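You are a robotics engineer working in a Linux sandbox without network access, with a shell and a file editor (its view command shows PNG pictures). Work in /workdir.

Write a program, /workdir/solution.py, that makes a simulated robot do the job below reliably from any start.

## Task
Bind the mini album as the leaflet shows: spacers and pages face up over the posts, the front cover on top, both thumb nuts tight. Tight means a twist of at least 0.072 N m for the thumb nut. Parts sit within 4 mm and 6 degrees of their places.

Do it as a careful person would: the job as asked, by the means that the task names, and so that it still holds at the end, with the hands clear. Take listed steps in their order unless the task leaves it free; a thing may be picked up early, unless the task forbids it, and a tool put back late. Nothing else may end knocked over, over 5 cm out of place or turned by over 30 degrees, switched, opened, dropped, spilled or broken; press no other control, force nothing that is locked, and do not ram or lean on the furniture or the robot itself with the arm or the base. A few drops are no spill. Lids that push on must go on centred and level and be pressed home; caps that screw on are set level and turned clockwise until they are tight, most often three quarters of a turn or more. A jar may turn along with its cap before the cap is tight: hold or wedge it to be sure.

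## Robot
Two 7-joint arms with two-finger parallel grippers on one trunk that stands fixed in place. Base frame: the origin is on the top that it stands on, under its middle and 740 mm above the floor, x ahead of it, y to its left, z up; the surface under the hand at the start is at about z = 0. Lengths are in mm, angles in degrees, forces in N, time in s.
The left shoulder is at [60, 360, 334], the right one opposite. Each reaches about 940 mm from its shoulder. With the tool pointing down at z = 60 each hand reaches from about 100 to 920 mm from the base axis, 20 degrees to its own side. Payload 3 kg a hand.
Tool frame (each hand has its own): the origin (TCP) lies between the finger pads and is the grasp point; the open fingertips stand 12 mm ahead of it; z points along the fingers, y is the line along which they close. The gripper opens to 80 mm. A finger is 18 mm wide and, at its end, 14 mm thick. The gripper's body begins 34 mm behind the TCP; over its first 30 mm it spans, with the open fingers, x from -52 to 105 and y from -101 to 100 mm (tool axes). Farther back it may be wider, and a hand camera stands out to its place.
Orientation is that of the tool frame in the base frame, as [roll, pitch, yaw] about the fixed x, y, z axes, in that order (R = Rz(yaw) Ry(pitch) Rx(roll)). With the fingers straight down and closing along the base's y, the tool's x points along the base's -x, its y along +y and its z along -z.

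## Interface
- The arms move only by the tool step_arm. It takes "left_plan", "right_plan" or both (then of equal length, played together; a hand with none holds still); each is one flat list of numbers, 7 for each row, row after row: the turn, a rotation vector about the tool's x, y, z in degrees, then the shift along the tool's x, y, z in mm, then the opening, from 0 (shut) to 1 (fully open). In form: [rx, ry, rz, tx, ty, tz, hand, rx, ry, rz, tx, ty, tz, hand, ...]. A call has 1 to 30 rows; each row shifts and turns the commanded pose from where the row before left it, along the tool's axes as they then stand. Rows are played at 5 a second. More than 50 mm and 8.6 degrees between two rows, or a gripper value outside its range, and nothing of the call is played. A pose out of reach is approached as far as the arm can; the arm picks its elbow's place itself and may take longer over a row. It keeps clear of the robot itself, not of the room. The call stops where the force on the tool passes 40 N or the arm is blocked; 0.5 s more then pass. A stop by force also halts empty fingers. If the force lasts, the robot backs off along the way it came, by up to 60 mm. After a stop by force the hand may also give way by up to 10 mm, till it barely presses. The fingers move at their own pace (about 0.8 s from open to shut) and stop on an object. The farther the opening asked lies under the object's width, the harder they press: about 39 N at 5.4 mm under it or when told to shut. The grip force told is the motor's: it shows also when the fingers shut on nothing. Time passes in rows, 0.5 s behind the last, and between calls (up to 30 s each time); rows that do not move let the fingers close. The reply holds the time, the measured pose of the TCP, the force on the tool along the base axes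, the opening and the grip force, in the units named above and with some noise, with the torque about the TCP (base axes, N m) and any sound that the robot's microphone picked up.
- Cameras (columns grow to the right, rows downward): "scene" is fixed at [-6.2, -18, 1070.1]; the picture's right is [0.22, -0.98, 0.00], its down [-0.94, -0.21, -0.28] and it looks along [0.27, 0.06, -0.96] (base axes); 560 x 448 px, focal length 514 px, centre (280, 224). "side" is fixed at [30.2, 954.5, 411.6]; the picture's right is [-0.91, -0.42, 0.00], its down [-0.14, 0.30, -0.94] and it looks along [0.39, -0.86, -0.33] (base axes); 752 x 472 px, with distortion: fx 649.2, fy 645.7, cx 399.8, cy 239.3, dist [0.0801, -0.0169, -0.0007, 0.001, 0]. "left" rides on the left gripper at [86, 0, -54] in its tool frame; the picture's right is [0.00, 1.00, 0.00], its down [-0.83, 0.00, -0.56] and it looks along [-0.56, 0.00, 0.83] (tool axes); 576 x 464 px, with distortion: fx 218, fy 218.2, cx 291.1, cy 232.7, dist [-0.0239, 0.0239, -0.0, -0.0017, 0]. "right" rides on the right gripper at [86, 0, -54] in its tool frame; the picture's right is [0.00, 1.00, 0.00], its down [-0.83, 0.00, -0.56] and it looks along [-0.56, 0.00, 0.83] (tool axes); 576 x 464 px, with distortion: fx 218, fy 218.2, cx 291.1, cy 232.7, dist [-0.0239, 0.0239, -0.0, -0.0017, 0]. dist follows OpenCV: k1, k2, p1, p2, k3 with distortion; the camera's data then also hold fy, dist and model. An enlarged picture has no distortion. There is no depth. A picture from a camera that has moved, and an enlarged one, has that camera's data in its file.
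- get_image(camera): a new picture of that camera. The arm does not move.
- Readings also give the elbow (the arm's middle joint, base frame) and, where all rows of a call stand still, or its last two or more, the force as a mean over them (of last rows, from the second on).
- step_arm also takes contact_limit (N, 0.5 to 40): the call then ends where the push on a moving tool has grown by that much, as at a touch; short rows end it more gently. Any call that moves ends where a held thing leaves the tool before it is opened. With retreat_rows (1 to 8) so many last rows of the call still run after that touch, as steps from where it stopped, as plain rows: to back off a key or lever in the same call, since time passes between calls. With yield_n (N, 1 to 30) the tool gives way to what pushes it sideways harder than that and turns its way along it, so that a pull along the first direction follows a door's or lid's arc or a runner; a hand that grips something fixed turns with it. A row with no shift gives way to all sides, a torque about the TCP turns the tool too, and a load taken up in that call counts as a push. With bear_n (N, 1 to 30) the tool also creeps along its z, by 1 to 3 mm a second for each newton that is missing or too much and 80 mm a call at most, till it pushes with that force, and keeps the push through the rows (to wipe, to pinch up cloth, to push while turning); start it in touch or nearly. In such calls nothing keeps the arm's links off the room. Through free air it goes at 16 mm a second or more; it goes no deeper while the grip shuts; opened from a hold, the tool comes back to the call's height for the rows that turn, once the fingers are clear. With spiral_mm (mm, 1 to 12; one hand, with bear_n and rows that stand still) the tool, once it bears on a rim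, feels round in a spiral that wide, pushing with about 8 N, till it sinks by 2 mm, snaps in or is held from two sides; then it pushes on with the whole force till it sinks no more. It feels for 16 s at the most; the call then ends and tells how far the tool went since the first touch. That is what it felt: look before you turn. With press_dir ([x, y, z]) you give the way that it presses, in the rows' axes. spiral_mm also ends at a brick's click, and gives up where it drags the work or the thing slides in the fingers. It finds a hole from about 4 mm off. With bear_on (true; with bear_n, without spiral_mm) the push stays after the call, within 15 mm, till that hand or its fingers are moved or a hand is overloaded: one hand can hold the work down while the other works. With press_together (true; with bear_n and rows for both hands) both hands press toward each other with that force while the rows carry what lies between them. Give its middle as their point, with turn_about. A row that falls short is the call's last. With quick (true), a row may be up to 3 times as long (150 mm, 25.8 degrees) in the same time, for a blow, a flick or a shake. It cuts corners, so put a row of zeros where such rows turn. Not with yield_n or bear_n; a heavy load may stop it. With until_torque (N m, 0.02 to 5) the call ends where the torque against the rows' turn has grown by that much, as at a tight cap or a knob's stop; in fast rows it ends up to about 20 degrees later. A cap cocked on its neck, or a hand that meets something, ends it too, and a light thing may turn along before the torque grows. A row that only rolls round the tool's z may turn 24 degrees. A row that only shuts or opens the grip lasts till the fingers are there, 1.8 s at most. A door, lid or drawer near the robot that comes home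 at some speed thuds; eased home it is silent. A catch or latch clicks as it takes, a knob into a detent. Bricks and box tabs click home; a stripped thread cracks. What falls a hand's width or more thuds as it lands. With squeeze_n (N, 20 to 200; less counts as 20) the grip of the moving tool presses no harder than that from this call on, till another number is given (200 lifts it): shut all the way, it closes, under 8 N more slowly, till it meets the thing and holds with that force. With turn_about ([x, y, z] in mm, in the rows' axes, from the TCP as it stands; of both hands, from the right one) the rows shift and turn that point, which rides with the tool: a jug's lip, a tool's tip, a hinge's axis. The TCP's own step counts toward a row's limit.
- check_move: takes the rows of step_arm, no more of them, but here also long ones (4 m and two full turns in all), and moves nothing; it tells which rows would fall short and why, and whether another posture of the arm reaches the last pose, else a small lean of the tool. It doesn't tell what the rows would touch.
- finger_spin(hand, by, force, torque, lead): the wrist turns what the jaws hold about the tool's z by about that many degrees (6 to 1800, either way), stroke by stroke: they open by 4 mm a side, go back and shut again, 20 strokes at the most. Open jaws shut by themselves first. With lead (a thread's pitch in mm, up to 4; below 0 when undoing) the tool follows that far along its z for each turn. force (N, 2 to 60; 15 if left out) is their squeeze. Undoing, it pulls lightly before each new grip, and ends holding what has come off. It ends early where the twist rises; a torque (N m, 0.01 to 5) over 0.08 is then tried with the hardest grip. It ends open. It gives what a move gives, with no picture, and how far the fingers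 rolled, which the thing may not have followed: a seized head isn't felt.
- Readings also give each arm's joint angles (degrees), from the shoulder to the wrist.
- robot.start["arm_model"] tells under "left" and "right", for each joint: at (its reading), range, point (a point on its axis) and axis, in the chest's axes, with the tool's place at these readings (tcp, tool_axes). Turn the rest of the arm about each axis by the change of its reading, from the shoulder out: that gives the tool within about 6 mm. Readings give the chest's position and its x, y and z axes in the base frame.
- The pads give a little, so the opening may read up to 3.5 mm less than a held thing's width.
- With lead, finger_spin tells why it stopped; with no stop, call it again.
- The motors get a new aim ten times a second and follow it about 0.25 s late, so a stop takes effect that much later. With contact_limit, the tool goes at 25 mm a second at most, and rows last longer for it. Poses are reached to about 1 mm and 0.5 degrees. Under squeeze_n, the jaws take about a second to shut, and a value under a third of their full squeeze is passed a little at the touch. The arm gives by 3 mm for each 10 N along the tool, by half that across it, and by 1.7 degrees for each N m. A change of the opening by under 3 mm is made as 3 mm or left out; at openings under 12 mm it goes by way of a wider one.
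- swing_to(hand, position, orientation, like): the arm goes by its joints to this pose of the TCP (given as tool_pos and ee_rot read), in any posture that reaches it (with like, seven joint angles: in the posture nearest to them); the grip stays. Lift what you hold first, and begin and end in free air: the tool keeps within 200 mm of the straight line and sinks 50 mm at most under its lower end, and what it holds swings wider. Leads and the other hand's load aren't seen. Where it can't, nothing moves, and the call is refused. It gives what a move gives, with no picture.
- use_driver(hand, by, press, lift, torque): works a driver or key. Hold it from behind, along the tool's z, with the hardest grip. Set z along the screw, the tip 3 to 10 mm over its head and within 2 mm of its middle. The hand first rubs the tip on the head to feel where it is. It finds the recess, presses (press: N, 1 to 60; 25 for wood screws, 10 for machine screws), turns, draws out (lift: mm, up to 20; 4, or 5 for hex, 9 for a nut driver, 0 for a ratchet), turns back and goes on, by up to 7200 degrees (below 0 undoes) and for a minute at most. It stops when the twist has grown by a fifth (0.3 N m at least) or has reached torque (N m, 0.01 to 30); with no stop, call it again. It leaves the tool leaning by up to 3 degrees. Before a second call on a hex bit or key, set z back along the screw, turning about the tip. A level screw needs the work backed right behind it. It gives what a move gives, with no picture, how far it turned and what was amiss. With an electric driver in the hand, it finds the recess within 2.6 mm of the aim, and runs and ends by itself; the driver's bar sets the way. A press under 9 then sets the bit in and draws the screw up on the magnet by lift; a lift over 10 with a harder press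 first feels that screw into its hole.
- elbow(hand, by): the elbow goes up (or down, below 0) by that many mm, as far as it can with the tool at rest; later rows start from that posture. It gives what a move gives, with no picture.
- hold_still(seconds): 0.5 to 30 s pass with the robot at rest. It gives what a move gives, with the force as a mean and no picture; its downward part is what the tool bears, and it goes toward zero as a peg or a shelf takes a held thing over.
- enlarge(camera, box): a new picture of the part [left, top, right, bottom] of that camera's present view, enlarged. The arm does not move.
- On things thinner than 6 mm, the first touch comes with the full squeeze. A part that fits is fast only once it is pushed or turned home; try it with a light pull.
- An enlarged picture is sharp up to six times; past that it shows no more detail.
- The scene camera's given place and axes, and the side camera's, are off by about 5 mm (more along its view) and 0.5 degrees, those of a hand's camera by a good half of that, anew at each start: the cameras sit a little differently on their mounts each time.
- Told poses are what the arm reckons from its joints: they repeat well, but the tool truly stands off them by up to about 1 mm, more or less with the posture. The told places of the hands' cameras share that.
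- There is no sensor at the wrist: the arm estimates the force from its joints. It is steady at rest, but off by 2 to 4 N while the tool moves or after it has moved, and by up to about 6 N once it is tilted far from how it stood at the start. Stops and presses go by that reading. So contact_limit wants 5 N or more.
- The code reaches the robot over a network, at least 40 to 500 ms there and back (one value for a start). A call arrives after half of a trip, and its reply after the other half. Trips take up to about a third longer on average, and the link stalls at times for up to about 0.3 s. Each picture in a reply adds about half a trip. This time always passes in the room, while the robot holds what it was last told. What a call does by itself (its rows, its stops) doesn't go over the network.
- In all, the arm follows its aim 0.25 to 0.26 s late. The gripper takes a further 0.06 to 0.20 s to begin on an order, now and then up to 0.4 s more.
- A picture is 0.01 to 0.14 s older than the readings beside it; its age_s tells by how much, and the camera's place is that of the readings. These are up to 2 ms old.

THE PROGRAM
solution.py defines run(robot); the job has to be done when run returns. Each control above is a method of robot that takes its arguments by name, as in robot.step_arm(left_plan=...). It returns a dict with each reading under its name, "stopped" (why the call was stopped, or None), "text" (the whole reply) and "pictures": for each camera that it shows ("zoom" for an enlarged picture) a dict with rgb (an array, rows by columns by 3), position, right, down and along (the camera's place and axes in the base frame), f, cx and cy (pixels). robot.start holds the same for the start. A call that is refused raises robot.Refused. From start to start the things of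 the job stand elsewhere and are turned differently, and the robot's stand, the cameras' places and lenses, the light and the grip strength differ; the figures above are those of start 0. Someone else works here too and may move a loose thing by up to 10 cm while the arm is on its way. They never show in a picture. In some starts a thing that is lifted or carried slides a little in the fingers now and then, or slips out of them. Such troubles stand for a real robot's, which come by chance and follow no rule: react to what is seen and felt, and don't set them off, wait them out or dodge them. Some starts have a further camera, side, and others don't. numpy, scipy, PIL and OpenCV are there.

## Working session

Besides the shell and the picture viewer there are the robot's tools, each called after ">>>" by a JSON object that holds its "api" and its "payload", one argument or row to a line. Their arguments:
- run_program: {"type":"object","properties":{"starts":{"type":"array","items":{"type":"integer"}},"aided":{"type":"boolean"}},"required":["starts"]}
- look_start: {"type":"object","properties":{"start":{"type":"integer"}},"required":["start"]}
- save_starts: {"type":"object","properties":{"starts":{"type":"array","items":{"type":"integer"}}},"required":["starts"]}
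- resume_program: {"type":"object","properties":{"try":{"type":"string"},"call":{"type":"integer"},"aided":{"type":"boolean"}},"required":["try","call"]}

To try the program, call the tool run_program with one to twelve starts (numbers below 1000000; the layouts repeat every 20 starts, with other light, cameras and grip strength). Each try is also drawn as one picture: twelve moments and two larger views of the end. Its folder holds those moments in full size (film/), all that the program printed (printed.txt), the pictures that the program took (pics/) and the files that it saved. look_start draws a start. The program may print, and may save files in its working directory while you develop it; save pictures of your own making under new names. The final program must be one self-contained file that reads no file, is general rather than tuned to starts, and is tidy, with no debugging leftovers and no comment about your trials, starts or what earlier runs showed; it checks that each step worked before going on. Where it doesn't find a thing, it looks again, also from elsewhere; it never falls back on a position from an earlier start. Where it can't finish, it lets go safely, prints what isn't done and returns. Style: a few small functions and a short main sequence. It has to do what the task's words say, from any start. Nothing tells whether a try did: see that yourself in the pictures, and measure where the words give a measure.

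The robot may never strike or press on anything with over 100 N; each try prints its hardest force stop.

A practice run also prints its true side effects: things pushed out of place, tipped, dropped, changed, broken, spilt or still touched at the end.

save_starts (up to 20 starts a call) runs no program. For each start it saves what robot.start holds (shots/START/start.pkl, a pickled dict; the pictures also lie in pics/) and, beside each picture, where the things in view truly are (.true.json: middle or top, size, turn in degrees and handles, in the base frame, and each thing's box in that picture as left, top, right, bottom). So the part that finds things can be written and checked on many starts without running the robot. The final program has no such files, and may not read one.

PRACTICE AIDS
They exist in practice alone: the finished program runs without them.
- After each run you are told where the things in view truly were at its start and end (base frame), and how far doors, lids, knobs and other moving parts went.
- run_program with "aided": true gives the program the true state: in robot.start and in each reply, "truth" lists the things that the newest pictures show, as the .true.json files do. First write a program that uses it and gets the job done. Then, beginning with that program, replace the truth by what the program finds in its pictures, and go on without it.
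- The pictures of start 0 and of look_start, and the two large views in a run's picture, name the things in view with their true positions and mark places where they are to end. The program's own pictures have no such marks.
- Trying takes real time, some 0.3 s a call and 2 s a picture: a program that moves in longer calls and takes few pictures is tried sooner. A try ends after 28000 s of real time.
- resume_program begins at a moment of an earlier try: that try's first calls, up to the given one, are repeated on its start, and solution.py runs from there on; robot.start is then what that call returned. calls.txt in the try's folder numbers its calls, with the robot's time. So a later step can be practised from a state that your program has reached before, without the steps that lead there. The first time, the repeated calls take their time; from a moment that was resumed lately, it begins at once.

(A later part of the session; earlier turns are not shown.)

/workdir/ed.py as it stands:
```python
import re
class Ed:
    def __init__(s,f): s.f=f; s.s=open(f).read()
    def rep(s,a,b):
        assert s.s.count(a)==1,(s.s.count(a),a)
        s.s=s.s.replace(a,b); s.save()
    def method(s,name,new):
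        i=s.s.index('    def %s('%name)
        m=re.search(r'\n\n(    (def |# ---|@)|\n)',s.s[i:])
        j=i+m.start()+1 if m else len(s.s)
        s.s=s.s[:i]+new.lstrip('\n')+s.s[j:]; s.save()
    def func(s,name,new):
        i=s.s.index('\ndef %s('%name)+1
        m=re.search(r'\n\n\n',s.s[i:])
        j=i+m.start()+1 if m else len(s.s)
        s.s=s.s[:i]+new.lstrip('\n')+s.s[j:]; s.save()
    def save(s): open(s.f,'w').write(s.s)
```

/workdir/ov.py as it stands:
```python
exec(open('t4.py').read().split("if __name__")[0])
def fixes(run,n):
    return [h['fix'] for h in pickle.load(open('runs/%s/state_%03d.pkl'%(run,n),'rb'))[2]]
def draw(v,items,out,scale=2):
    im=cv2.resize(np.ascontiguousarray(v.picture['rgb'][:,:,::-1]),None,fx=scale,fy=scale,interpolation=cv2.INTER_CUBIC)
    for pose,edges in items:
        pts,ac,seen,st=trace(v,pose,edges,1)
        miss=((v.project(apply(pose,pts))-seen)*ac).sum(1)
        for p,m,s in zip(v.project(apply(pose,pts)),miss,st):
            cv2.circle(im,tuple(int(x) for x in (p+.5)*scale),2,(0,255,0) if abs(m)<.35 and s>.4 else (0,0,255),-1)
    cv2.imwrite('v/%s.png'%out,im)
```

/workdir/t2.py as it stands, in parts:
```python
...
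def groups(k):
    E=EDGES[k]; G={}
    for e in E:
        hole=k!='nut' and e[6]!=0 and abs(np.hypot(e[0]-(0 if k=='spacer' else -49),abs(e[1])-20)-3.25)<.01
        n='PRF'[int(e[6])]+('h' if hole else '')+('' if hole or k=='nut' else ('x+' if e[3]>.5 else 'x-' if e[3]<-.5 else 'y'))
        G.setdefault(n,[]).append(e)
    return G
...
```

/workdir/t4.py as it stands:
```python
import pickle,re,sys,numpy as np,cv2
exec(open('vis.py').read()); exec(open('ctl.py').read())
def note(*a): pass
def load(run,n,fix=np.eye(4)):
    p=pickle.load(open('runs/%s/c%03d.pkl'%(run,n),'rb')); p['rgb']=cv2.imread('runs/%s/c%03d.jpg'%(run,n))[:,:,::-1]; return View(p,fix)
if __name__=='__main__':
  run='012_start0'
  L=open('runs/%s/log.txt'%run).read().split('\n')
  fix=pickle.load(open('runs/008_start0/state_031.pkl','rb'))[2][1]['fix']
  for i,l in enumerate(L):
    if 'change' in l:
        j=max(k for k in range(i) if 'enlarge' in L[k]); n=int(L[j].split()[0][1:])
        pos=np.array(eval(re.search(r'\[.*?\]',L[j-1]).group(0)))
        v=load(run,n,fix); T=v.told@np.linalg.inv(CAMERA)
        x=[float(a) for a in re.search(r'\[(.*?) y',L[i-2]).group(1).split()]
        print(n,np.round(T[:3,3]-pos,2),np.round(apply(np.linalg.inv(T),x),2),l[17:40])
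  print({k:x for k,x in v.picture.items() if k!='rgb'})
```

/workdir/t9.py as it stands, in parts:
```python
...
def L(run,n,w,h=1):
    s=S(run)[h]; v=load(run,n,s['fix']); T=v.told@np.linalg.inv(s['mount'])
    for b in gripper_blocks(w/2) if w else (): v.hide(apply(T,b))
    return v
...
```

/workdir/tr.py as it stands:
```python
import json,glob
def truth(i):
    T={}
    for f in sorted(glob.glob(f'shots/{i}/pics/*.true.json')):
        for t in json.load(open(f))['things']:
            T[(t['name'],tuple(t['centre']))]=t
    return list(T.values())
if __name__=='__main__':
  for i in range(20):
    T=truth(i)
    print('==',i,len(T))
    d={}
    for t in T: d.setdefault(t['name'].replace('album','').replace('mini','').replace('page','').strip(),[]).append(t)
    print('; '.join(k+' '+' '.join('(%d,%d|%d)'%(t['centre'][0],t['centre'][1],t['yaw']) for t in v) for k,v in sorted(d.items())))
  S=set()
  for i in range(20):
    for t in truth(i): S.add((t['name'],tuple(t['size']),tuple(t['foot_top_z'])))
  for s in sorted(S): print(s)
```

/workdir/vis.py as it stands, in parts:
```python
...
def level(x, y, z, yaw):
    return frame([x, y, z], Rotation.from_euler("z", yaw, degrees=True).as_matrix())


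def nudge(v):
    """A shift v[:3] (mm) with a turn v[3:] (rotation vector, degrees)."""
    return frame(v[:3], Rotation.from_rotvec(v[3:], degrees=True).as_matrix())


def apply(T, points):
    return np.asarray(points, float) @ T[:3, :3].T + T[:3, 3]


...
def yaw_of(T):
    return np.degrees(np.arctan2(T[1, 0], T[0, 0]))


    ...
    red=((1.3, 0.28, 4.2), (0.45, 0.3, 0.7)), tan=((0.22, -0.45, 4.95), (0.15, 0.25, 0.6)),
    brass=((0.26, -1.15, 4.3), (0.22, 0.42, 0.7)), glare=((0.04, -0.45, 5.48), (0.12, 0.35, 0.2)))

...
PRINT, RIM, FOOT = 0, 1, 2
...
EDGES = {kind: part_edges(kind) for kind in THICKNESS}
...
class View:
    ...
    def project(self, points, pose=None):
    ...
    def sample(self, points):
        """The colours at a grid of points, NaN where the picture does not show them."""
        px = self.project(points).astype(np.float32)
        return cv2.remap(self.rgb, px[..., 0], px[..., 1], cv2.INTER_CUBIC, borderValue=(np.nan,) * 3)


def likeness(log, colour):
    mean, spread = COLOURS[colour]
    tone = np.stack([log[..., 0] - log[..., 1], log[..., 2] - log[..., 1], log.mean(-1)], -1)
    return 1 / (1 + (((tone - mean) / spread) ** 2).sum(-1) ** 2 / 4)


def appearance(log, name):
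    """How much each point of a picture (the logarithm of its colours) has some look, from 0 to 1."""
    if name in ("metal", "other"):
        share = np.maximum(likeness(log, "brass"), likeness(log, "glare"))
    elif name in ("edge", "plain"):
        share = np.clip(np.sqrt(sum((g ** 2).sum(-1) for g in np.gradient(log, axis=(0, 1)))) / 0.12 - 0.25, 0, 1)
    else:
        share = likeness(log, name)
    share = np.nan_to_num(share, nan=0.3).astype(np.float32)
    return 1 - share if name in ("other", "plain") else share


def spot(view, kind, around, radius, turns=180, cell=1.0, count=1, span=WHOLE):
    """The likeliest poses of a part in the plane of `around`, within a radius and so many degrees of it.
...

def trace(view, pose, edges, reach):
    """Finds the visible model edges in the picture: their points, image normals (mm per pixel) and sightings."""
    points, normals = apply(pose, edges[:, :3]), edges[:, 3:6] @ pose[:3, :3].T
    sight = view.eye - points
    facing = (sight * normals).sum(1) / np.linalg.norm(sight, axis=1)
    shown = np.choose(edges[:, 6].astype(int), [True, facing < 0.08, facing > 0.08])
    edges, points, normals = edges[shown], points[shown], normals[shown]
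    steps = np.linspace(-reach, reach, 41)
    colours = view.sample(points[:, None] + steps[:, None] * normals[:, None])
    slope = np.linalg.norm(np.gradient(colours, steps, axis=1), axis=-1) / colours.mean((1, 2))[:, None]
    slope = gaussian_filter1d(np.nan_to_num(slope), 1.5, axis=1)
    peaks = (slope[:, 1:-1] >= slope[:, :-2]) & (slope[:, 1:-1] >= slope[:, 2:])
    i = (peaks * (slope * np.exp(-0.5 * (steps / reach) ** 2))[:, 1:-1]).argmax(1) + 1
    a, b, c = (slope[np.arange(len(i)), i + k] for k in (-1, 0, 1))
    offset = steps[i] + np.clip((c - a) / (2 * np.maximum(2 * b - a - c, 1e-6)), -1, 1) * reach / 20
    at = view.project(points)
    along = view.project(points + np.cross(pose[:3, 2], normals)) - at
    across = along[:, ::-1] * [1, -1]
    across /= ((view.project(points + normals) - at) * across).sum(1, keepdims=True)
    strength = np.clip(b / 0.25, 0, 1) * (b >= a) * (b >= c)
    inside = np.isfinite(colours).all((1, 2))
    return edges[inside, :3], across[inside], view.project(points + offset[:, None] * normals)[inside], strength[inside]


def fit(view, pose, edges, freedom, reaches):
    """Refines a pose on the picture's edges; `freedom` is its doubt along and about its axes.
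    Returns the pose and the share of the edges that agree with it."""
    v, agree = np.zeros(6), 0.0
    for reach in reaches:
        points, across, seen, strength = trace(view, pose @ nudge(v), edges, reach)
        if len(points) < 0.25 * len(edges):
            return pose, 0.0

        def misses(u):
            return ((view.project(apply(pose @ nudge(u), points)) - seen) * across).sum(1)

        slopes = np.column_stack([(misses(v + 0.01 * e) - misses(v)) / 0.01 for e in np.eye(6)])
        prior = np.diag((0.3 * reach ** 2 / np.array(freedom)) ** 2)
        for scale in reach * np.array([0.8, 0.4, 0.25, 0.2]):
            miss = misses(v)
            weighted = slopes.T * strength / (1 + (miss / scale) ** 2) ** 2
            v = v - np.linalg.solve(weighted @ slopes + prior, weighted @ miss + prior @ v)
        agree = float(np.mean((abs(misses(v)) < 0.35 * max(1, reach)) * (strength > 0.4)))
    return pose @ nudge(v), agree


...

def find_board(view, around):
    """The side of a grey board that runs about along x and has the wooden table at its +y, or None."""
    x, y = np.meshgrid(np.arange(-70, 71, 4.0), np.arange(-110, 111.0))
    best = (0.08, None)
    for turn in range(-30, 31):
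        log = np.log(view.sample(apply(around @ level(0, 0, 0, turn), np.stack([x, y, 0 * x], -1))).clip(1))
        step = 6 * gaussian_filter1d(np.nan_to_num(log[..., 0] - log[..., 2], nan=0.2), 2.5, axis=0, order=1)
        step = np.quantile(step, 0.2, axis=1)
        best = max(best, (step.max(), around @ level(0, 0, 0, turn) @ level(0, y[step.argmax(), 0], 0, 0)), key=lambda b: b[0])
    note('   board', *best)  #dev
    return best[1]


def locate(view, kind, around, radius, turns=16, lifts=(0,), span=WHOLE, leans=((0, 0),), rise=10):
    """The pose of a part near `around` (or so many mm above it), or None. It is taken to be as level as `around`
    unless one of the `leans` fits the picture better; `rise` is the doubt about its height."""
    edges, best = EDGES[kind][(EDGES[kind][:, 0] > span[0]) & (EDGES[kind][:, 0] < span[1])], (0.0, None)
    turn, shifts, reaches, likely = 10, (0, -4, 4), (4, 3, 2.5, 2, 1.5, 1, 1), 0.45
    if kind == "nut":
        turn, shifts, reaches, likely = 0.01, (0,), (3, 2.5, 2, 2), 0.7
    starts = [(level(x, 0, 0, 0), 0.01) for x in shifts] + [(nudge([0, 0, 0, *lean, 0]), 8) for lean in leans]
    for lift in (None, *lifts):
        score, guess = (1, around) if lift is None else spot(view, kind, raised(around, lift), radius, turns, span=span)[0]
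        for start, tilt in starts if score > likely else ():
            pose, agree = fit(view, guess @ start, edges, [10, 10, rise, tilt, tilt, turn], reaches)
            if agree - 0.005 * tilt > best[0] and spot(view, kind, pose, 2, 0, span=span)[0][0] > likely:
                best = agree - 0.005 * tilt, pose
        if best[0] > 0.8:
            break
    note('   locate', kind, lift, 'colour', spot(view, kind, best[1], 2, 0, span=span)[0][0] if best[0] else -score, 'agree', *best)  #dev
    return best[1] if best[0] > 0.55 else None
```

View /workdir/v/m.png

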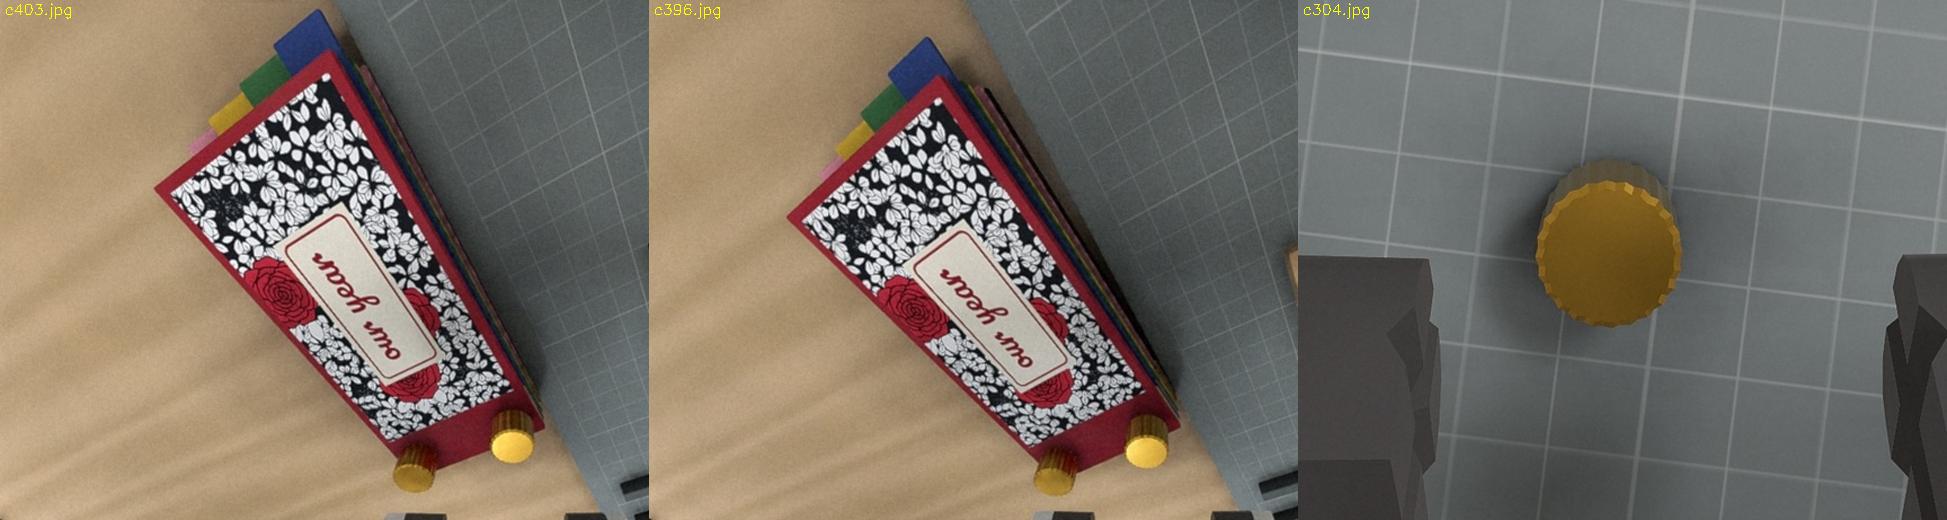

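```bash
cd /workdir && cat t9.py | head -30; sed -n 452,456p runs/032_start15/log.txt | cut -c1-100; grep "^fix" runs/032_start15/log.txt runs/032_start8/log.txt; ls runs/032_start15/state* runs/032_start8/state* runs/032_start3/state* | tr '\n' ' '
```

```text
exec(open('ov.py').read())
import glob
def note(*a): print(*[ (np.round(x[:3,3],1).tolist(),round(float(yaw_of(x)),1)) if isinstance(x,np.ndarray) else round(x,2) if isinstance(x,float) else x for x in a])
def S(run): return pickle.load(open(sorted(glob.glob('runs/%s/state_*.pkl'%run))[-1],'rb'))[2]
def L(run,n,w,h=1):
    s=S(run)[h]; v=load(run,n,s['fix']); T=v.told@np.linalg.inv(s['mount'])
    for b in gripper_blocks(w/2) if w else (): v.hide(apply(T,b))
    return v
kw=dict(span=(-99,20),leans=(),rise=1)
locate(L('030_start5',343,14.3),'front',level(335,-17,29,2),20,**kw)
locate(L('031_start15',372,30),'front',level(342,2,29,-3),20,**kw)
locate(L('031_start1',382,30),'front',level(344,-21,29,2),20,**kw)
locate(L('031_start5',339,27),'front',level(333,-15,29,2),20,**kw)
locate(L('031_start0',356,27),'front',level(333,-25,29,11),20,**kw)
locate(L('031_start15',341,27),'front',level(342,2,29,-7),20,32,**kw)
nk=dict(leans=(),rise=.2)
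locate(L('031_start0',347,0),'nut',level(280.2,-15.2,63.6,11),10,**nk)
locate(L('031_start15',327,0),'nut',level(297.6,28,63.1,11),10,**nk)
locate(L('031_start0',339,33),'nut',level(413,-278,18,11),20,**nk)
locate(L('031_start0',363,80),'nut',level(388,-7,18,0),30,lifts=(0,-12,12,24),leans=())
locate(L('031_start9',226,80),'blue',level(336.8,89.5,24,-91),20)
locate(L('031_start9',226,80),'green',level(336.8,89.5,19,-91),20)
locate(L('031_start9',218,50,0),'blue',level(211,346,16,-91),20)
#285 step_arm L  [417.8, 499.8, 399.7] [1.8, -1.9, -0.5] 70.00 0.10 -0.10 [-36, -32, 12, 139, 7, 72,
#286 swing_to L  [417.6, 499.8, 399.5] [1.0, -1.6, -2.4] 70.00 0.00 0.01 [-24, -32, 2, 139, 1, 72, -
#287 step_arm R  [420.3, -99.3, 230.6] [-0.5, 0.0, -0.4] 80.00 0.00 0.03 [14, 8, 16, 123, 14, 80, 24
#288 enlarge R 
   board 0.31 [337.1 -33.1 6.0 y-7.0 t0.0]
runs/032_start15/log.txt:fix left [-5.15, 1.07, -1.57] 0.07 [389.6 121.4 3.3 y-159.1 t0.1]
runs/032_start15/log.txt:fix right [-2.28, 0.41, 1.32] 0.16 [388.5 122.8 2.7 y-158.9 t0.1]
runs/032_start8/log.txt:fix left [-1.06, -0.32, -6.52] 0.17 [296.9 145.1 4.1 y-122.5 t0.1]
runs/032_start8/log.txt:fix right [0.42, 0.93, 2.34] 0.10 [296.1 143.2 3.4 y-122.7 t0.0]
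runs/032_start15/state_029.pkl runs/032_start15/state_063.pkl runs/032_start15/state_087.pkl runs/032_start15/state_108.pkl runs/032_start15/state_134.pkl runs/032_start15/state_157.pkl runs/032_start15/state_180.pkl runs/032_start15/state_199.pkl runs/032_start15/state_240.pkl runs/032_start15/state_261.pkl runs/032_start15/state_288.pkl runs/032_start15/state_321.pkl runs/032_start15/state_339.pkl runs/032_start15/state_360.pkl runs/032_start3/state_028.pkl runs/032_start3/state_060.pkl runs/032_start3/state_086.pkl runs/032_start3/state_110.pkl runs/032_start3/state_133.pkl runs/032_start3/state_156.pkl runs/032_start3/state_180.pkl runs/032_start3/state_204.pkl runs/032_start3/state_252.pkl runs/032_start3/state_276.pkl runs/032_start3/state_304.pkl runs/032_start8/state_029.pkl runs/032_start8/state_062.pkl runs/032_start8/state_083.pkl runs/032_start8/state_108.pkl runs/032_start8/state_134.pkl runs/032_start8/state_159.pkl runs/032_start8/state_186.pkl runs/032_start8/state_211.pkl runs/032_start8/state_267.pkl runs/032_start8/state_289.pkl runs/032_start8/state_320.pkl runs/032_start8/state_355.pkl runs/032_start8/state_371.pkl runs/032_start8/state_394.pkl 
```

```bash
cd /workdir && head -8 t9.py > tl.py && cat > t10.py <<'E'
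exec(open('tl.py').read())
from tr import truth
v=L('032_start15',288,0)
x,y=np.meshgrid(np.arange(160,500,0.4),np.arange(-330,0,0.4))
img=np.nan_to_num(v.sample(np.stack([x,y,0*x+14],-1))).clip(0,255).astype(np.uint8)[:,:,::-1].copy()
for t in truth(15):
    if t['centre'][1]<0 and 'board' not in t['name']:
        sx,sy=t['size'][:2]; T=level(*t['centre'],t['yaw'])
        p=apply(T,[[a*sx/2,b*sy/2,0] for a,b in((-1,-1),(1,-1),(1,1),(-1,1))])
        cv2.polylines(img,[((p[:,:2]-[160,-330])/0.4).astype(np.int32)],True,(0,0,255),1); print(t['name'],t['centre'],t['yaw'],t['size'])
cv2.imwrite('v/m.png',img)
nk=dict(leans=(),rise=.2)
v=L('032_start8',403,30)
seat=level(336.5,-29.7,-0.3,-0.8)@level(-49,-20,43,0)
locate(v,'nut',seat,10,**nk)
print(spot(v,'nut',seat,10)[0], seat[:3,3])
for dx in (0,):
  p,a=fit(v,seat,EDGES['nut'],[10,10,.2,.01,.01,.01],(3,2.5,2,2)); print(p[:3,3],a,spot(v,'nut',p,2)[0][0])
E
python3 t10.py
```

```text
spacer strip [236.0, -51.0, 16.0] -97.0 [18.0, 58.0, 3.0]
spacer strip [229.0, -101.0, 16.0] -97.0 [18.0, 58.0, 3.0]
yellow album page [327.0, -127.0, 17.0] -97.0 [124.0, 58.0, 5.0]
spacer strip [223.0, -150.0, 16.0] -97.0 [18.0, 58.0, 3.0]
spacer strip [216.0, -200.0, 16.0] -97.0 [18.0, 58.0, 3.0]
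spacer strip [210.0, -249.0, 16.0] -97.0 [18.0, 58.0, 3.0]
album front cover [424.0, -156.0, 16.0] -97.0 [116.0, 58.0, 3.0]
thumb nut [310.0, -252.0, 12.0] 83.0 [15.0, 15.0, 12.0]
thumb nut [377.0, -247.0, 12.0] -148.0 [15.0, 15.0, 12.0]
   locate nut 0 colour 0.75 agree 0.37 ([285.3, -51.8, 42.7], -0.8)
(0.7490850363132598, array([[ 9.99902524e-01,  1.39621803e-02,  0.00000000e+00,
         2.85183841e+02],
       [-1.39621803e-02,  9.99902524e-01,  0.00000000e+00,
        -5.19856869e+01],
       [ 0.00000000e+00,  0.00000000e+00,  1.00000000e+00,
         4.27000000e+01],
       [ 0.00000000e+00,  0.00000000e+00,  0.00000000e+00,
         1.00000000e+00]])) [287.22553272 -49.01390364  42.7       ]
[287.84947752 -48.96328912  42.69906915] 0.3150684931506849 0.7157205521290265
```

View /workdir/v/m.png

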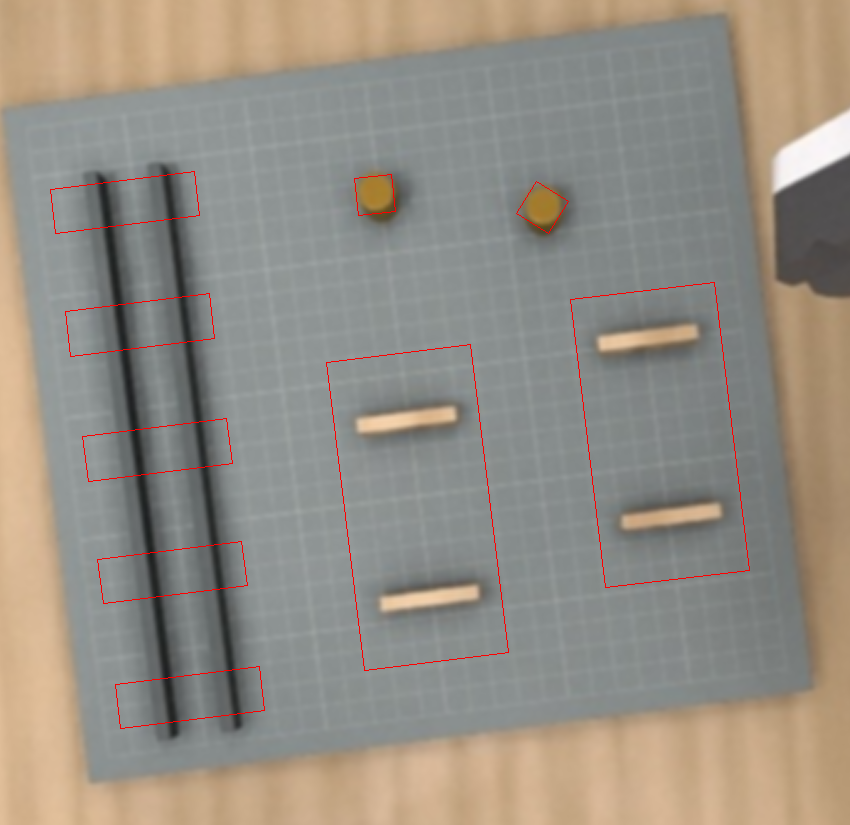

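```bash
cd /workdir && cat > t10.py <<'E'
exec(open('tl.py').read())
out=[]
for n,seat in ((403,level(336.5,-29.7,-0.3,-0.8)@level(-49,-20,43,0)),(396,level(280.2,-43.9,42.6,0))):
  v=L('032_start8',n,30)
  p,a=fit(v,seat,EDGES['nut'],[10,10,.2,.01,.01,.01],(3,2.5,2,2)); print(p[:3,3],a)
  img=np.nan_to_num(v.rgb).clip(0,255).astype(np.uint8)[:,:,::-1].copy(); c=v.project(p[:3,3]).astype(int); print(img.shape,c)
  K=6; o=c-50; crop=cv2.resize(np.pad(img,((60,60),(60,60),(0,0)))[o[1]+60:o[1]+160,o[0]+60:o[0]+160],None,fx=K,fy=K,interpolation=cv2.INTER_CUBIC)
  pts,ac,seen,st=trace(v,p,EDGES['nut'],2)
  for q in v.project(apply(p,pts)): cv2.circle(crop,tuple(((q-o+.5)*K).astype(int)),2,(0,255,0),-1)
  for q in seen: cv2.circle(crop,tuple(((q-o+.5)*K).astype(int)),2,(255,0,0),-1)
  out.append(crop)
cv2.imwrite('v/m.png',np.hstack(out))
E
python3 t10.py
```

```text
[287.84947752 -48.96328912  42.69906915] 0.3150684931506849
(461, 576, 3) [448 384]
[280.32241174 -43.88861226  42.59516708] 0.9315068493150684
(461, 576, 3) [440 401]
```

View /workdir/v/m.png

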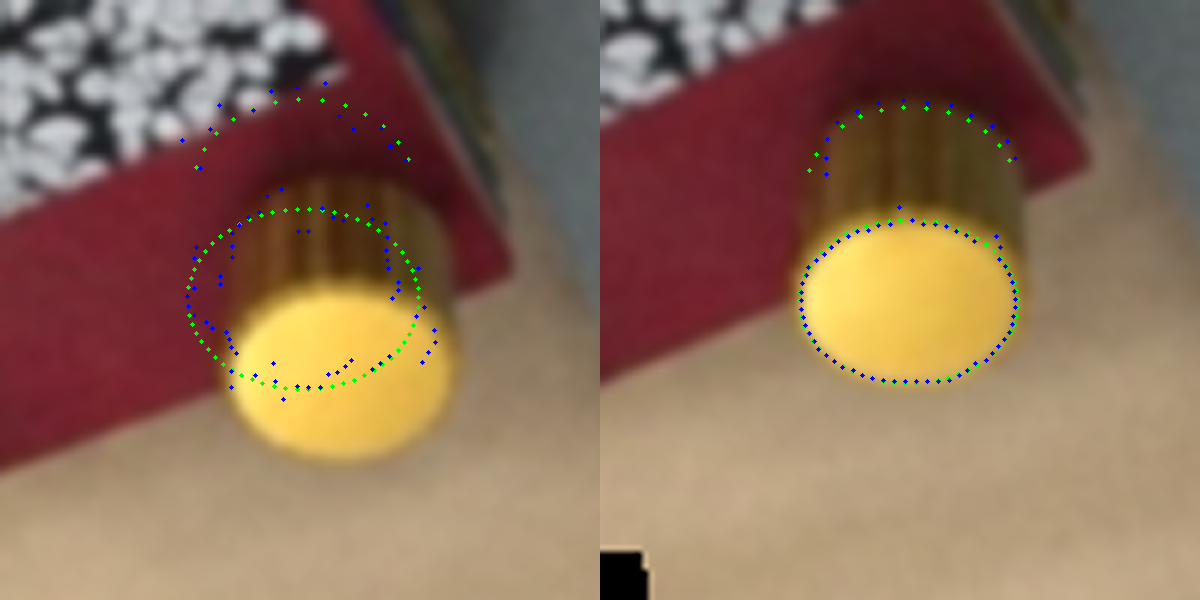

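```bash
cd /workdir && cat > t11.py <<'E'
exec(open('tl.py').read())
import re
cases=[]
for f in sorted(glob.glob('runs/03[12]_start*/log.txt')):
    run=f.split('/')[1]; lines=open(f).read().split('\n'); w=80
    for i,l in enumerate(lines):
        m=re.match(r'#\d+ \w+ R .*?\] \[.*?\] ([\d.]+) ',l)
        if m: w=float(m[1])
        m=re.match(r'   locate front \S+ colour \S+ agree (\S+) \[(\S+) (\S+) (\S+) y(\S+)',l)
        if m and 26<float(m[4])<32 and lines[i+1].startswith('  posts') and 'enlarge R' in lines[i-1]:
            cases.append((run,int(lines[i-1][1:].split()[0]),w,level(*map(float,m.groups()[1:])),lines[i+1].split()[1]))
pickle.dump(cases,open('v/cases.pkl','wb')); print(len(cases))
for run,n,w,T,ps in cases:
    if float(ps)>0.8 and n%3: continue
    v=L(run,n,w); T=level(*T[:2,3],29,yaw_of(T)); line=''
    for span,tilt in (((-99,20),.01),((-99,99),2)):
        E=EDGES['front'][(EDGES['front'][:,0]>span[0])&(EDGES['front'][:,0]<span[1])]; res={}
        for dx in (-8,-4,0,4,8):
            p,a=fit(v,T@level(dx,0,0,0),E,[10,10,1,.01,tilt,10],(4,3,2.5,2,1.5,1,1))
            d=(np.linalg.inv(T)@p@level(-49,0,0,0))[0,3]+49; res[round(d/1.5)]=(d,a,spot(v,'front',p,0,0,span=span)[0][0])
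        line+=' | '+' '.join('%.1f:%.2f/%.2f'%r for r in sorted(res.values(),key=lambda r:-r[1])[:2])
    print(run[4:],n,ps,line)
E
python3 t11.py
```

```text
36
start15 321 0.77  | 2.5:0.74/0.63 -0.4:0.67/0.64 | 2.4:0.74/0.61 -0.0:0.74/0.62
start15 330 0.94  | -0.0:0.80/0.92 3.3:0.69/0.87 | 0.1:0.81/0.93 3.0:0.68/0.89
start15 336 1.00  | -0.0:0.79/0.78 -2.8:0.66/0.73 | 0.1:0.80/0.68 -2.6:0.74/0.65
start15 360 0.88  | 2.8:0.70/0.65 -0.1:0.65/0.63 | 2.9:0.68/0.61 -0.1:0.63/0.62
start15 362 0  | 0.1:0.70/0.87 4.1:0.68/0.82 | 0.2:0.77/0.89 3.1:0.67/0.87
start15 369 0  | -0.0:0.74/0.86 8.1:0.67/0.55 | 0.3:0.77/0.89 3.1:0.68/0.88
start15 375 0  | 0.0:0.64/0.75 -2.6:0.58/0.71 | 0.2:0.65/0.79 4.2:0.48/0.71
start15 380 0  | 0.0:0.74/0.71 -2.7:0.67/0.67 | 0.1:0.74/0.64 -2.5:0.71/0.61
start3 306 0.89  | -0.0:0.82/0.95 -2.3:0.62/0.89 | 0.3:0.84/0.95 8.9:0.65/0.57
start3 330 0.96  | -0.0:0.79/0.95 4.4:0.65/0.86 | -0.0:0.82/0.96 3.2:0.67/0.92
start3 396 0.95  | -0.0:0.77/0.86 4.4:0.58/0.74 | -0.0:0.80/0.76 3.5:0.63/0.71
start3 459 0.95  | 0.1:0.77/0.82 -3.7:0.57/0.74 | 0.0:0.79/0.73 3.5:0.67/0.69
start3 480 0.98  | -0.1:0.86/0.93 1.4:0.78/0.93 | 0.1:0.84/0.93 1.3:0.79/0.94
start8 357 0.97  | 0.1:0.74/0.94 9.4:0.70/0.54 | 0.0:0.77/0.94 2.9:0.68/0.90
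start8 363 0.91  | 0.0:0.78/0.91 2.9:0.69/0.89 | 0.3:0.81/0.92 3.2:0.71/0.89
start8 381 0.83  | 0.0:0.72/0.82 -3.2:0.61/0.75 | 0.1:0.76/0.73 3.4:0.64/0.70
start8 394 0.80  | -0.1:0.82/0.64 -3.7:0.69/0.62 | -0.1:0.81/0.59 -3.9:0.74/0.61
start8 396 0  | 0.0:0.74/0.87 3.4:0.66/0.85 | 0.6:0.76/0.89 3.6:0.69/0.87
start8 403 0  | 8.1:0.67/0.48 -4.6:0.65/0.88 | -4.3:0.73/0.89 -1.5:0.69/0.87
start8 412 0  | 0.1:0.70/0.87 4.8:0.69/0.80 | 0.7:0.74/0.89 3.5:0.68/0.87
start8 417 0  | 3.0:0.70/0.76 -2.6:0.66/0.64 | 3.0:0.69/0.79 -2.8:0.64/0.69
start8 422 0  | 0.0:0.66/0.63 2.9:0.57/0.72 | 6.0:0.69/0.80 -4.1:0.64/0.63
start8 427 0  | 0.0:0.68/0.75 -7.4:0.65/0.62 | 0.1:0.67/0.77 -7.4:0.63/0.66
start8 432 0  | 0.0:0.74/0.72 -3.0:0.69/0.68 | -0.4:0.77/0.65 -2.9:0.72/0.62
```

```bash
cd /workdir && cat > e1.py <<'E'
from ed import Ed
v=Ed('vis.py')
v.rep('''def trace(view, pose, edges, reach):
    """Finds the visible model edges in the picture: their points, image normals (mm per pixel) and sightings."""''','''def trace(view, pose, edges, reach, red):
    """Finds the visible model edges in the picture: their points, image normals (mm per pixel) and sightings.
    Of a `red` part only the steps from its own colour to any other count."""''')
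v.rep('''    slope = gaussian_filter1d(np.nan_to_num(slope), 1.5, axis=1)
''','''    if red:
        slope = np.gradient(colours[..., 0] / colours[..., :2].sum(-1), steps, axis=1) * np.where(edges[:, 6:] == PRINT, 3, -3)
    slope = gaussian_filter1d(np.nan_to_num(slope), 1.5, axis=1).clip(0)
''')
v.rep('def fit(view, pose, edges, freedom, reaches):','def fit(view, pose, edges, freedom, reaches, red=False):')
v.rep('trace(view, pose @ nudge(v), edges, reach)','trace(view, pose @ nudge(v), edges, reach, red)')
v.rep('[10, 10, rise, tilt, tilt, turn], reaches)','[10, 10, rise, tilt, tilt, turn], reaches, kind == "front")')
v.rep('''glare=((0.04, -0.45, 5.48), (0.12, 0.35, 0.2)))''','''gleam=((0.15, -0.9, 5.15), (0.12, 0.25, 0.3)),
    glare=((0.04, -0.45, 5.48), (0.12, 0.35, 0.2)))''')
v.rep('share = np.maximum(likeness(log, "brass"), likeness(log, "glare"))','share = np.max([likeness(log, colour) for colour in ("brass", "gleam", "glare")], axis=0)')
v.rep('''def find_board(''','''def grain(view, pose):
    """How rough a nut looks round a pose, from 0 to 1, and the way its lines run."""
    x, y = np.meshgrid(*[np.arange(-22, 23) / 4] * 2)
    light = np.log(view.sample(apply(pose, np.stack([x, y, 0 * x], -1))).mean(-1).clip(1))
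    dy, dx = np.nan_to_num(np.gradient(light, 0.25))
    slopes = (dx + 1j * dy)[np.hypot(x, y) < 5.5] ** 2
    slopes /= abs(slopes) + 0.15 ** 2
    return abs(slopes).mean(), np.degrees(np.angle(slopes.sum())) / 2 + 90


def find_board(''')
E
python3 e1.py; sed -i 's/(4,3,2.5,2,1.5,1,1))$/(4,3,2.5,2,1.5,1,1),True)/' t11.py; head -12 ov.py; python3 t11.py
cat > t12.py <<'E'
exec(open('tl.py').read())
import re
for f in sorted(glob.glob('runs/03[12]_start*/log.txt')):
    run=f.split('/')[1]; lines=open(f).read().split('\n'); w=80; out=[]
    for i,l in enumerate(lines):
        m=re.match(r'#(\d+) enlarge R',l)
        if m: n=int(m[1])
        m=re.match(r'   locate nut \S+ (?:colour \S+ )?agree (\S+) \[(\S+) (\S+) (\S+) y(\S+)',l)
        if m:
            T=level(*map(float,m.groups()[1:])); g=grain(L(run,n,0),level(*T[:3,3],0)); out.append('%d:z%.0f a%s g%.2f/%d'%(n,T[2,3],m[1],*g))
    print(run,' | '.join(out))
E
python3 t12.py
```

```text
exec(open('t4.py').read().split("if __name__")[0])
def fixes(run,n):
    return [h['fix'] for h in pickle.load(open('runs/%s/state_%03d.pkl'%(run,n),'rb'))[2]]
def draw(v,items,out,scale=2):
    im=cv2.resize(np.ascontiguousarray(v.picture['rgb'][:,:,::-1]),None,fx=scale,fy=scale,interpolation=cv2.INTER_CUBIC)
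    for pose,edges in items:
        pts,ac,seen,st=trace(v,pose,edges,1)
        miss=((v.project(apply(pose,pts))-seen)*ac).sum(1)
        for p,m,s in zip(v.project(apply(pose,pts)),miss,st):
            cv2.circle(im,tuple(int(x) for x in (p+.5)*scale),2,(0,255,0) if abs(m)<.35 and s>.4 else (0,0,255),-1)
    cv2.imwrite('v/%s.png'%out,im)
36
start15 321 0.77  | 2.4:0.66/0.63 -0.9:0.57/0.63 | 2.3:0.68/0.61 -0.9:0.58/0.62
start15 330 0.94  | 0.4:0.57/0.92 6.0:0.46/0.75 | 0.2:0.64/0.93 6.0:0.47/0.77
start15 336 1.00  | 0.3:0.64/0.78 -4.6:0.58/0.67 | 0.5:0.67/0.68 -4.5:0.61/0.61
start15 360 0.88  | 2.7:0.59/0.66 -0.8:0.50/0.63 | 2.6:0.63/0.62 -0.9:0.55/0.63
start15 362 0  | 0.6:0.55/0.87 8.2:0.49/0.55 | 0.3:0.63/0.89 6.9:0.43/0.71
start15 369 0  | 0.6:0.56/0.87 7.0:0.49/0.68 | 0.3:0.63/0.89 7.6:0.43/0.64
start15 375 0  | 0.2:0.57/0.75 -4.5:0.55/0.67 | 0.3:0.58/0.79 -3.8:0.57/0.72
start15 380 0  | 0.3:0.61/0.72 -4.4:0.54/0.62 | 0.4:0.64/0.64 -4.1:0.58/0.57
start3 306 0.89  | -0.8:0.58/0.95 -0.4:0.54/0.95 | 0.5:0.70/0.95 9.2:0.48/0.56
start3 330 0.96  | -0.0:0.80/0.95 11.7:0.51/0.52 | -0.1:0.81/0.96 6.5:0.47/0.77
start3 396 0.95  | -0.0:0.76/0.86 11.4:0.44/0.41 | -0.2:0.74/0.77 -9.7:0.43/0.48
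start3 459 0.95  | 0.1:0.62/0.82 11.8:0.39/0.37 | 0.0:0.70/0.73 6.4:0.39/0.59
start3 480 0.98  | 0.4:0.69/0.93 -4.5:0.60/0.78 | 0.5:0.70/0.93 -4.5:0.52/0.81
start8 357 0.97  | 0.8:0.56/0.94 -0.6:0.53/0.93 | -0.3:0.60/0.94 -7.5:0.44/0.73
start8 363 0.91  | 0.5:0.60/0.91 7.8:0.48/0.57 | 0.2:0.64/0.92 -6.5:0.47/0.73
start8 381 0.83  | 0.0:0.56/0.82 6.9:0.37/0.59 | -0.0:0.57/0.73 5.6:0.39/0.63
start8 394 0.80  | 0.1:0.64/0.64 -4.2:0.54/0.61 | 0.1:0.65/0.59 -4.4:0.56/0.61
start8 396 0  | 0.2:0.51/0.87 6.9:0.45/0.69 | 0.7:0.64/0.89 7.4:0.44/0.65
start8 403 0  | -5.3:0.51/0.86 -3.5:0.51/0.88 | -4.3:0.63/0.89 -3.2:0.49/0.90
start8 412 0  | 0.8:0.53/0.88 -0.2:0.51/0.86 | 0.7:0.62/0.89 7.4:0.43/0.69
start8 417 0  | -1.5:0.54/0.67 3.3:0.54/0.76 | 3.2:0.50/0.79 -1.4:0.45/0.71
start8 422 0  | 6.2:0.57/0.76 1.1:0.56/0.66 | 6.1:0.59/0.79 1.2:0.46/0.71
start8 427 0  | -4.8:0.52/0.67 0.3:0.51/0.75 | 0.2:0.51/0.77 -4.9:0.44/0.70
start8 432 0  | -4.5:0.58/0.63 0.3:0.55/0.72 | 0.3:0.58/0.64 -4.5:0.53/0.58
031_start0 
031_start1 
031_start15 
031_start5 
031_start8 
031_start9 
032_start0 
032_start15 304:z18 a0.96 g0.08/94 | 315:z63 a0.75 g0.26/9 | 321:z44 a0.87 g0.26/175 | 323:z42 a0.92 g0.10/178 | 330:z43 a0.97 g0.07/24 | 336:z43 a0.86 g0.02/6 | 343:z18 a0.97 g0.09/95 | 354:z63 a0.77 g0.14/13 | 360:z44 a0.82 g0.05/143 | 362:z43 a0.89 g0.15/67 | 369:z42 a0.99 g0.03/165 | 375:z42 a0.75 g0.02/96 | 380:z43 a0.89 g0.01/52
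032_start2 
032_start3 319:z18 a0.96 g0.10/108 | 334:z13 a0.71 g0.46/178 | 336:z13 a0.74 g0.48/178 | 340:z16 a0.66 g0.56/177 | 352:z64 a0.62 g0.64/178 | 372:z18 a0.55 g0.64/176 | 380:z21 a0.93 g0.02/177 | 382:z22 a0.96 g0.03/38 | 384:z12 a0.79 g0.45/176 | 386:z8 a0.62 g0.39/177 | 390:z18 a0.66 g0.63/176 | 401:z63 a0.61 g0.68/179 | 422:z18 a0.59 g0.63/173 | 433:z64 a0.66 g0.65/3 | 453:z18 a0.68 g0.62/174 | 464:z64 a0.62 g0.71/10 | 491:z18 a0.68 g0.63/170 | 502:z64 a0.56 g0.69/0
032_start8 336:z18 a0.97 g0.20/73 | 349:z64 a0.76 g0.33/138 | 355:z45 a0.83 g0.14/133 | 357:z43 a0.88 g0.05/16 | 363:z43 a0.96 g0.05/125 | 368:z43 a0.86 g0.05/25 | 375:z18 a0.92 g0.21/122 | 386:z64 a0.76 g0.38/126 | 394:z45 a0.81 g0.21/112 | 396:z43 a0.97 g0.03/139 | 403:z43 a0.42 g0.40/36 | 412:z42 a0.97 g0.02/109 | 417:z43 a0.85 g0.05/36 | 422:z43 a0.73 g0.04/50 | 427:z43 a0.75 g0.07/45 | 432:z43 a0.89 g0.05/17
032_start9 
```

```bash
cd /workdir && cat > t13.py <<'E'
exec(open('tl.py').read())
import sys
cases={(r[4:],n):(r,n,w,T) for r,n,w,T,ps in pickle.load(open('v/cases.pkl','rb'))}
out=[]
for key,dx in ((('start8',422),6),(('start8',427),0),(('start15',321),2.4),(('start15',330),0)):
    run,n,w,T=cases[key]; v=L(run,n,w); T=level(*T[:2,3],29,yaw_of(T))@level(dx,0,0,0)
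    p,a=fit(v,T,EDGES['front'],[10,10,1,.01,2,10],(2,1.5,1,1),True)
    K=1.6
    im=cv2.resize(np.nan_to_num(v.rgb).clip(0,255).astype(np.uint8)[:,:,::-1].copy(),None,fx=K,fy=K,interpolation=cv2.INTER_CUBIC)
    pts,ac,seen,st=trace(v,p,EDGES['front'],1,True)
    miss=((v.project(apply(p,pts))-seen)*ac).sum(1)
    for q,m,s in zip(v.project(apply(p,pts)),miss,st):
        cv2.circle(im,tuple(int(x) for x in (q+.5)*K),2,(0,255,0) if abs(m)<.35 and s>.4 else (255,255,0) if s>.4 else (255,0,255),-1)
    c=v.project(p[:3,3])*K; im=np.pad(im,((400,400),(400,400),(0,0)))[int(c[1])+70:int(c[1])+800,int(c[0])+150:int(c[0])+650]
    out.append(im)
cv2.imwrite('v/m.png',np.hstack(out))
E
python3 t13.py
```

```text
(no output)
```

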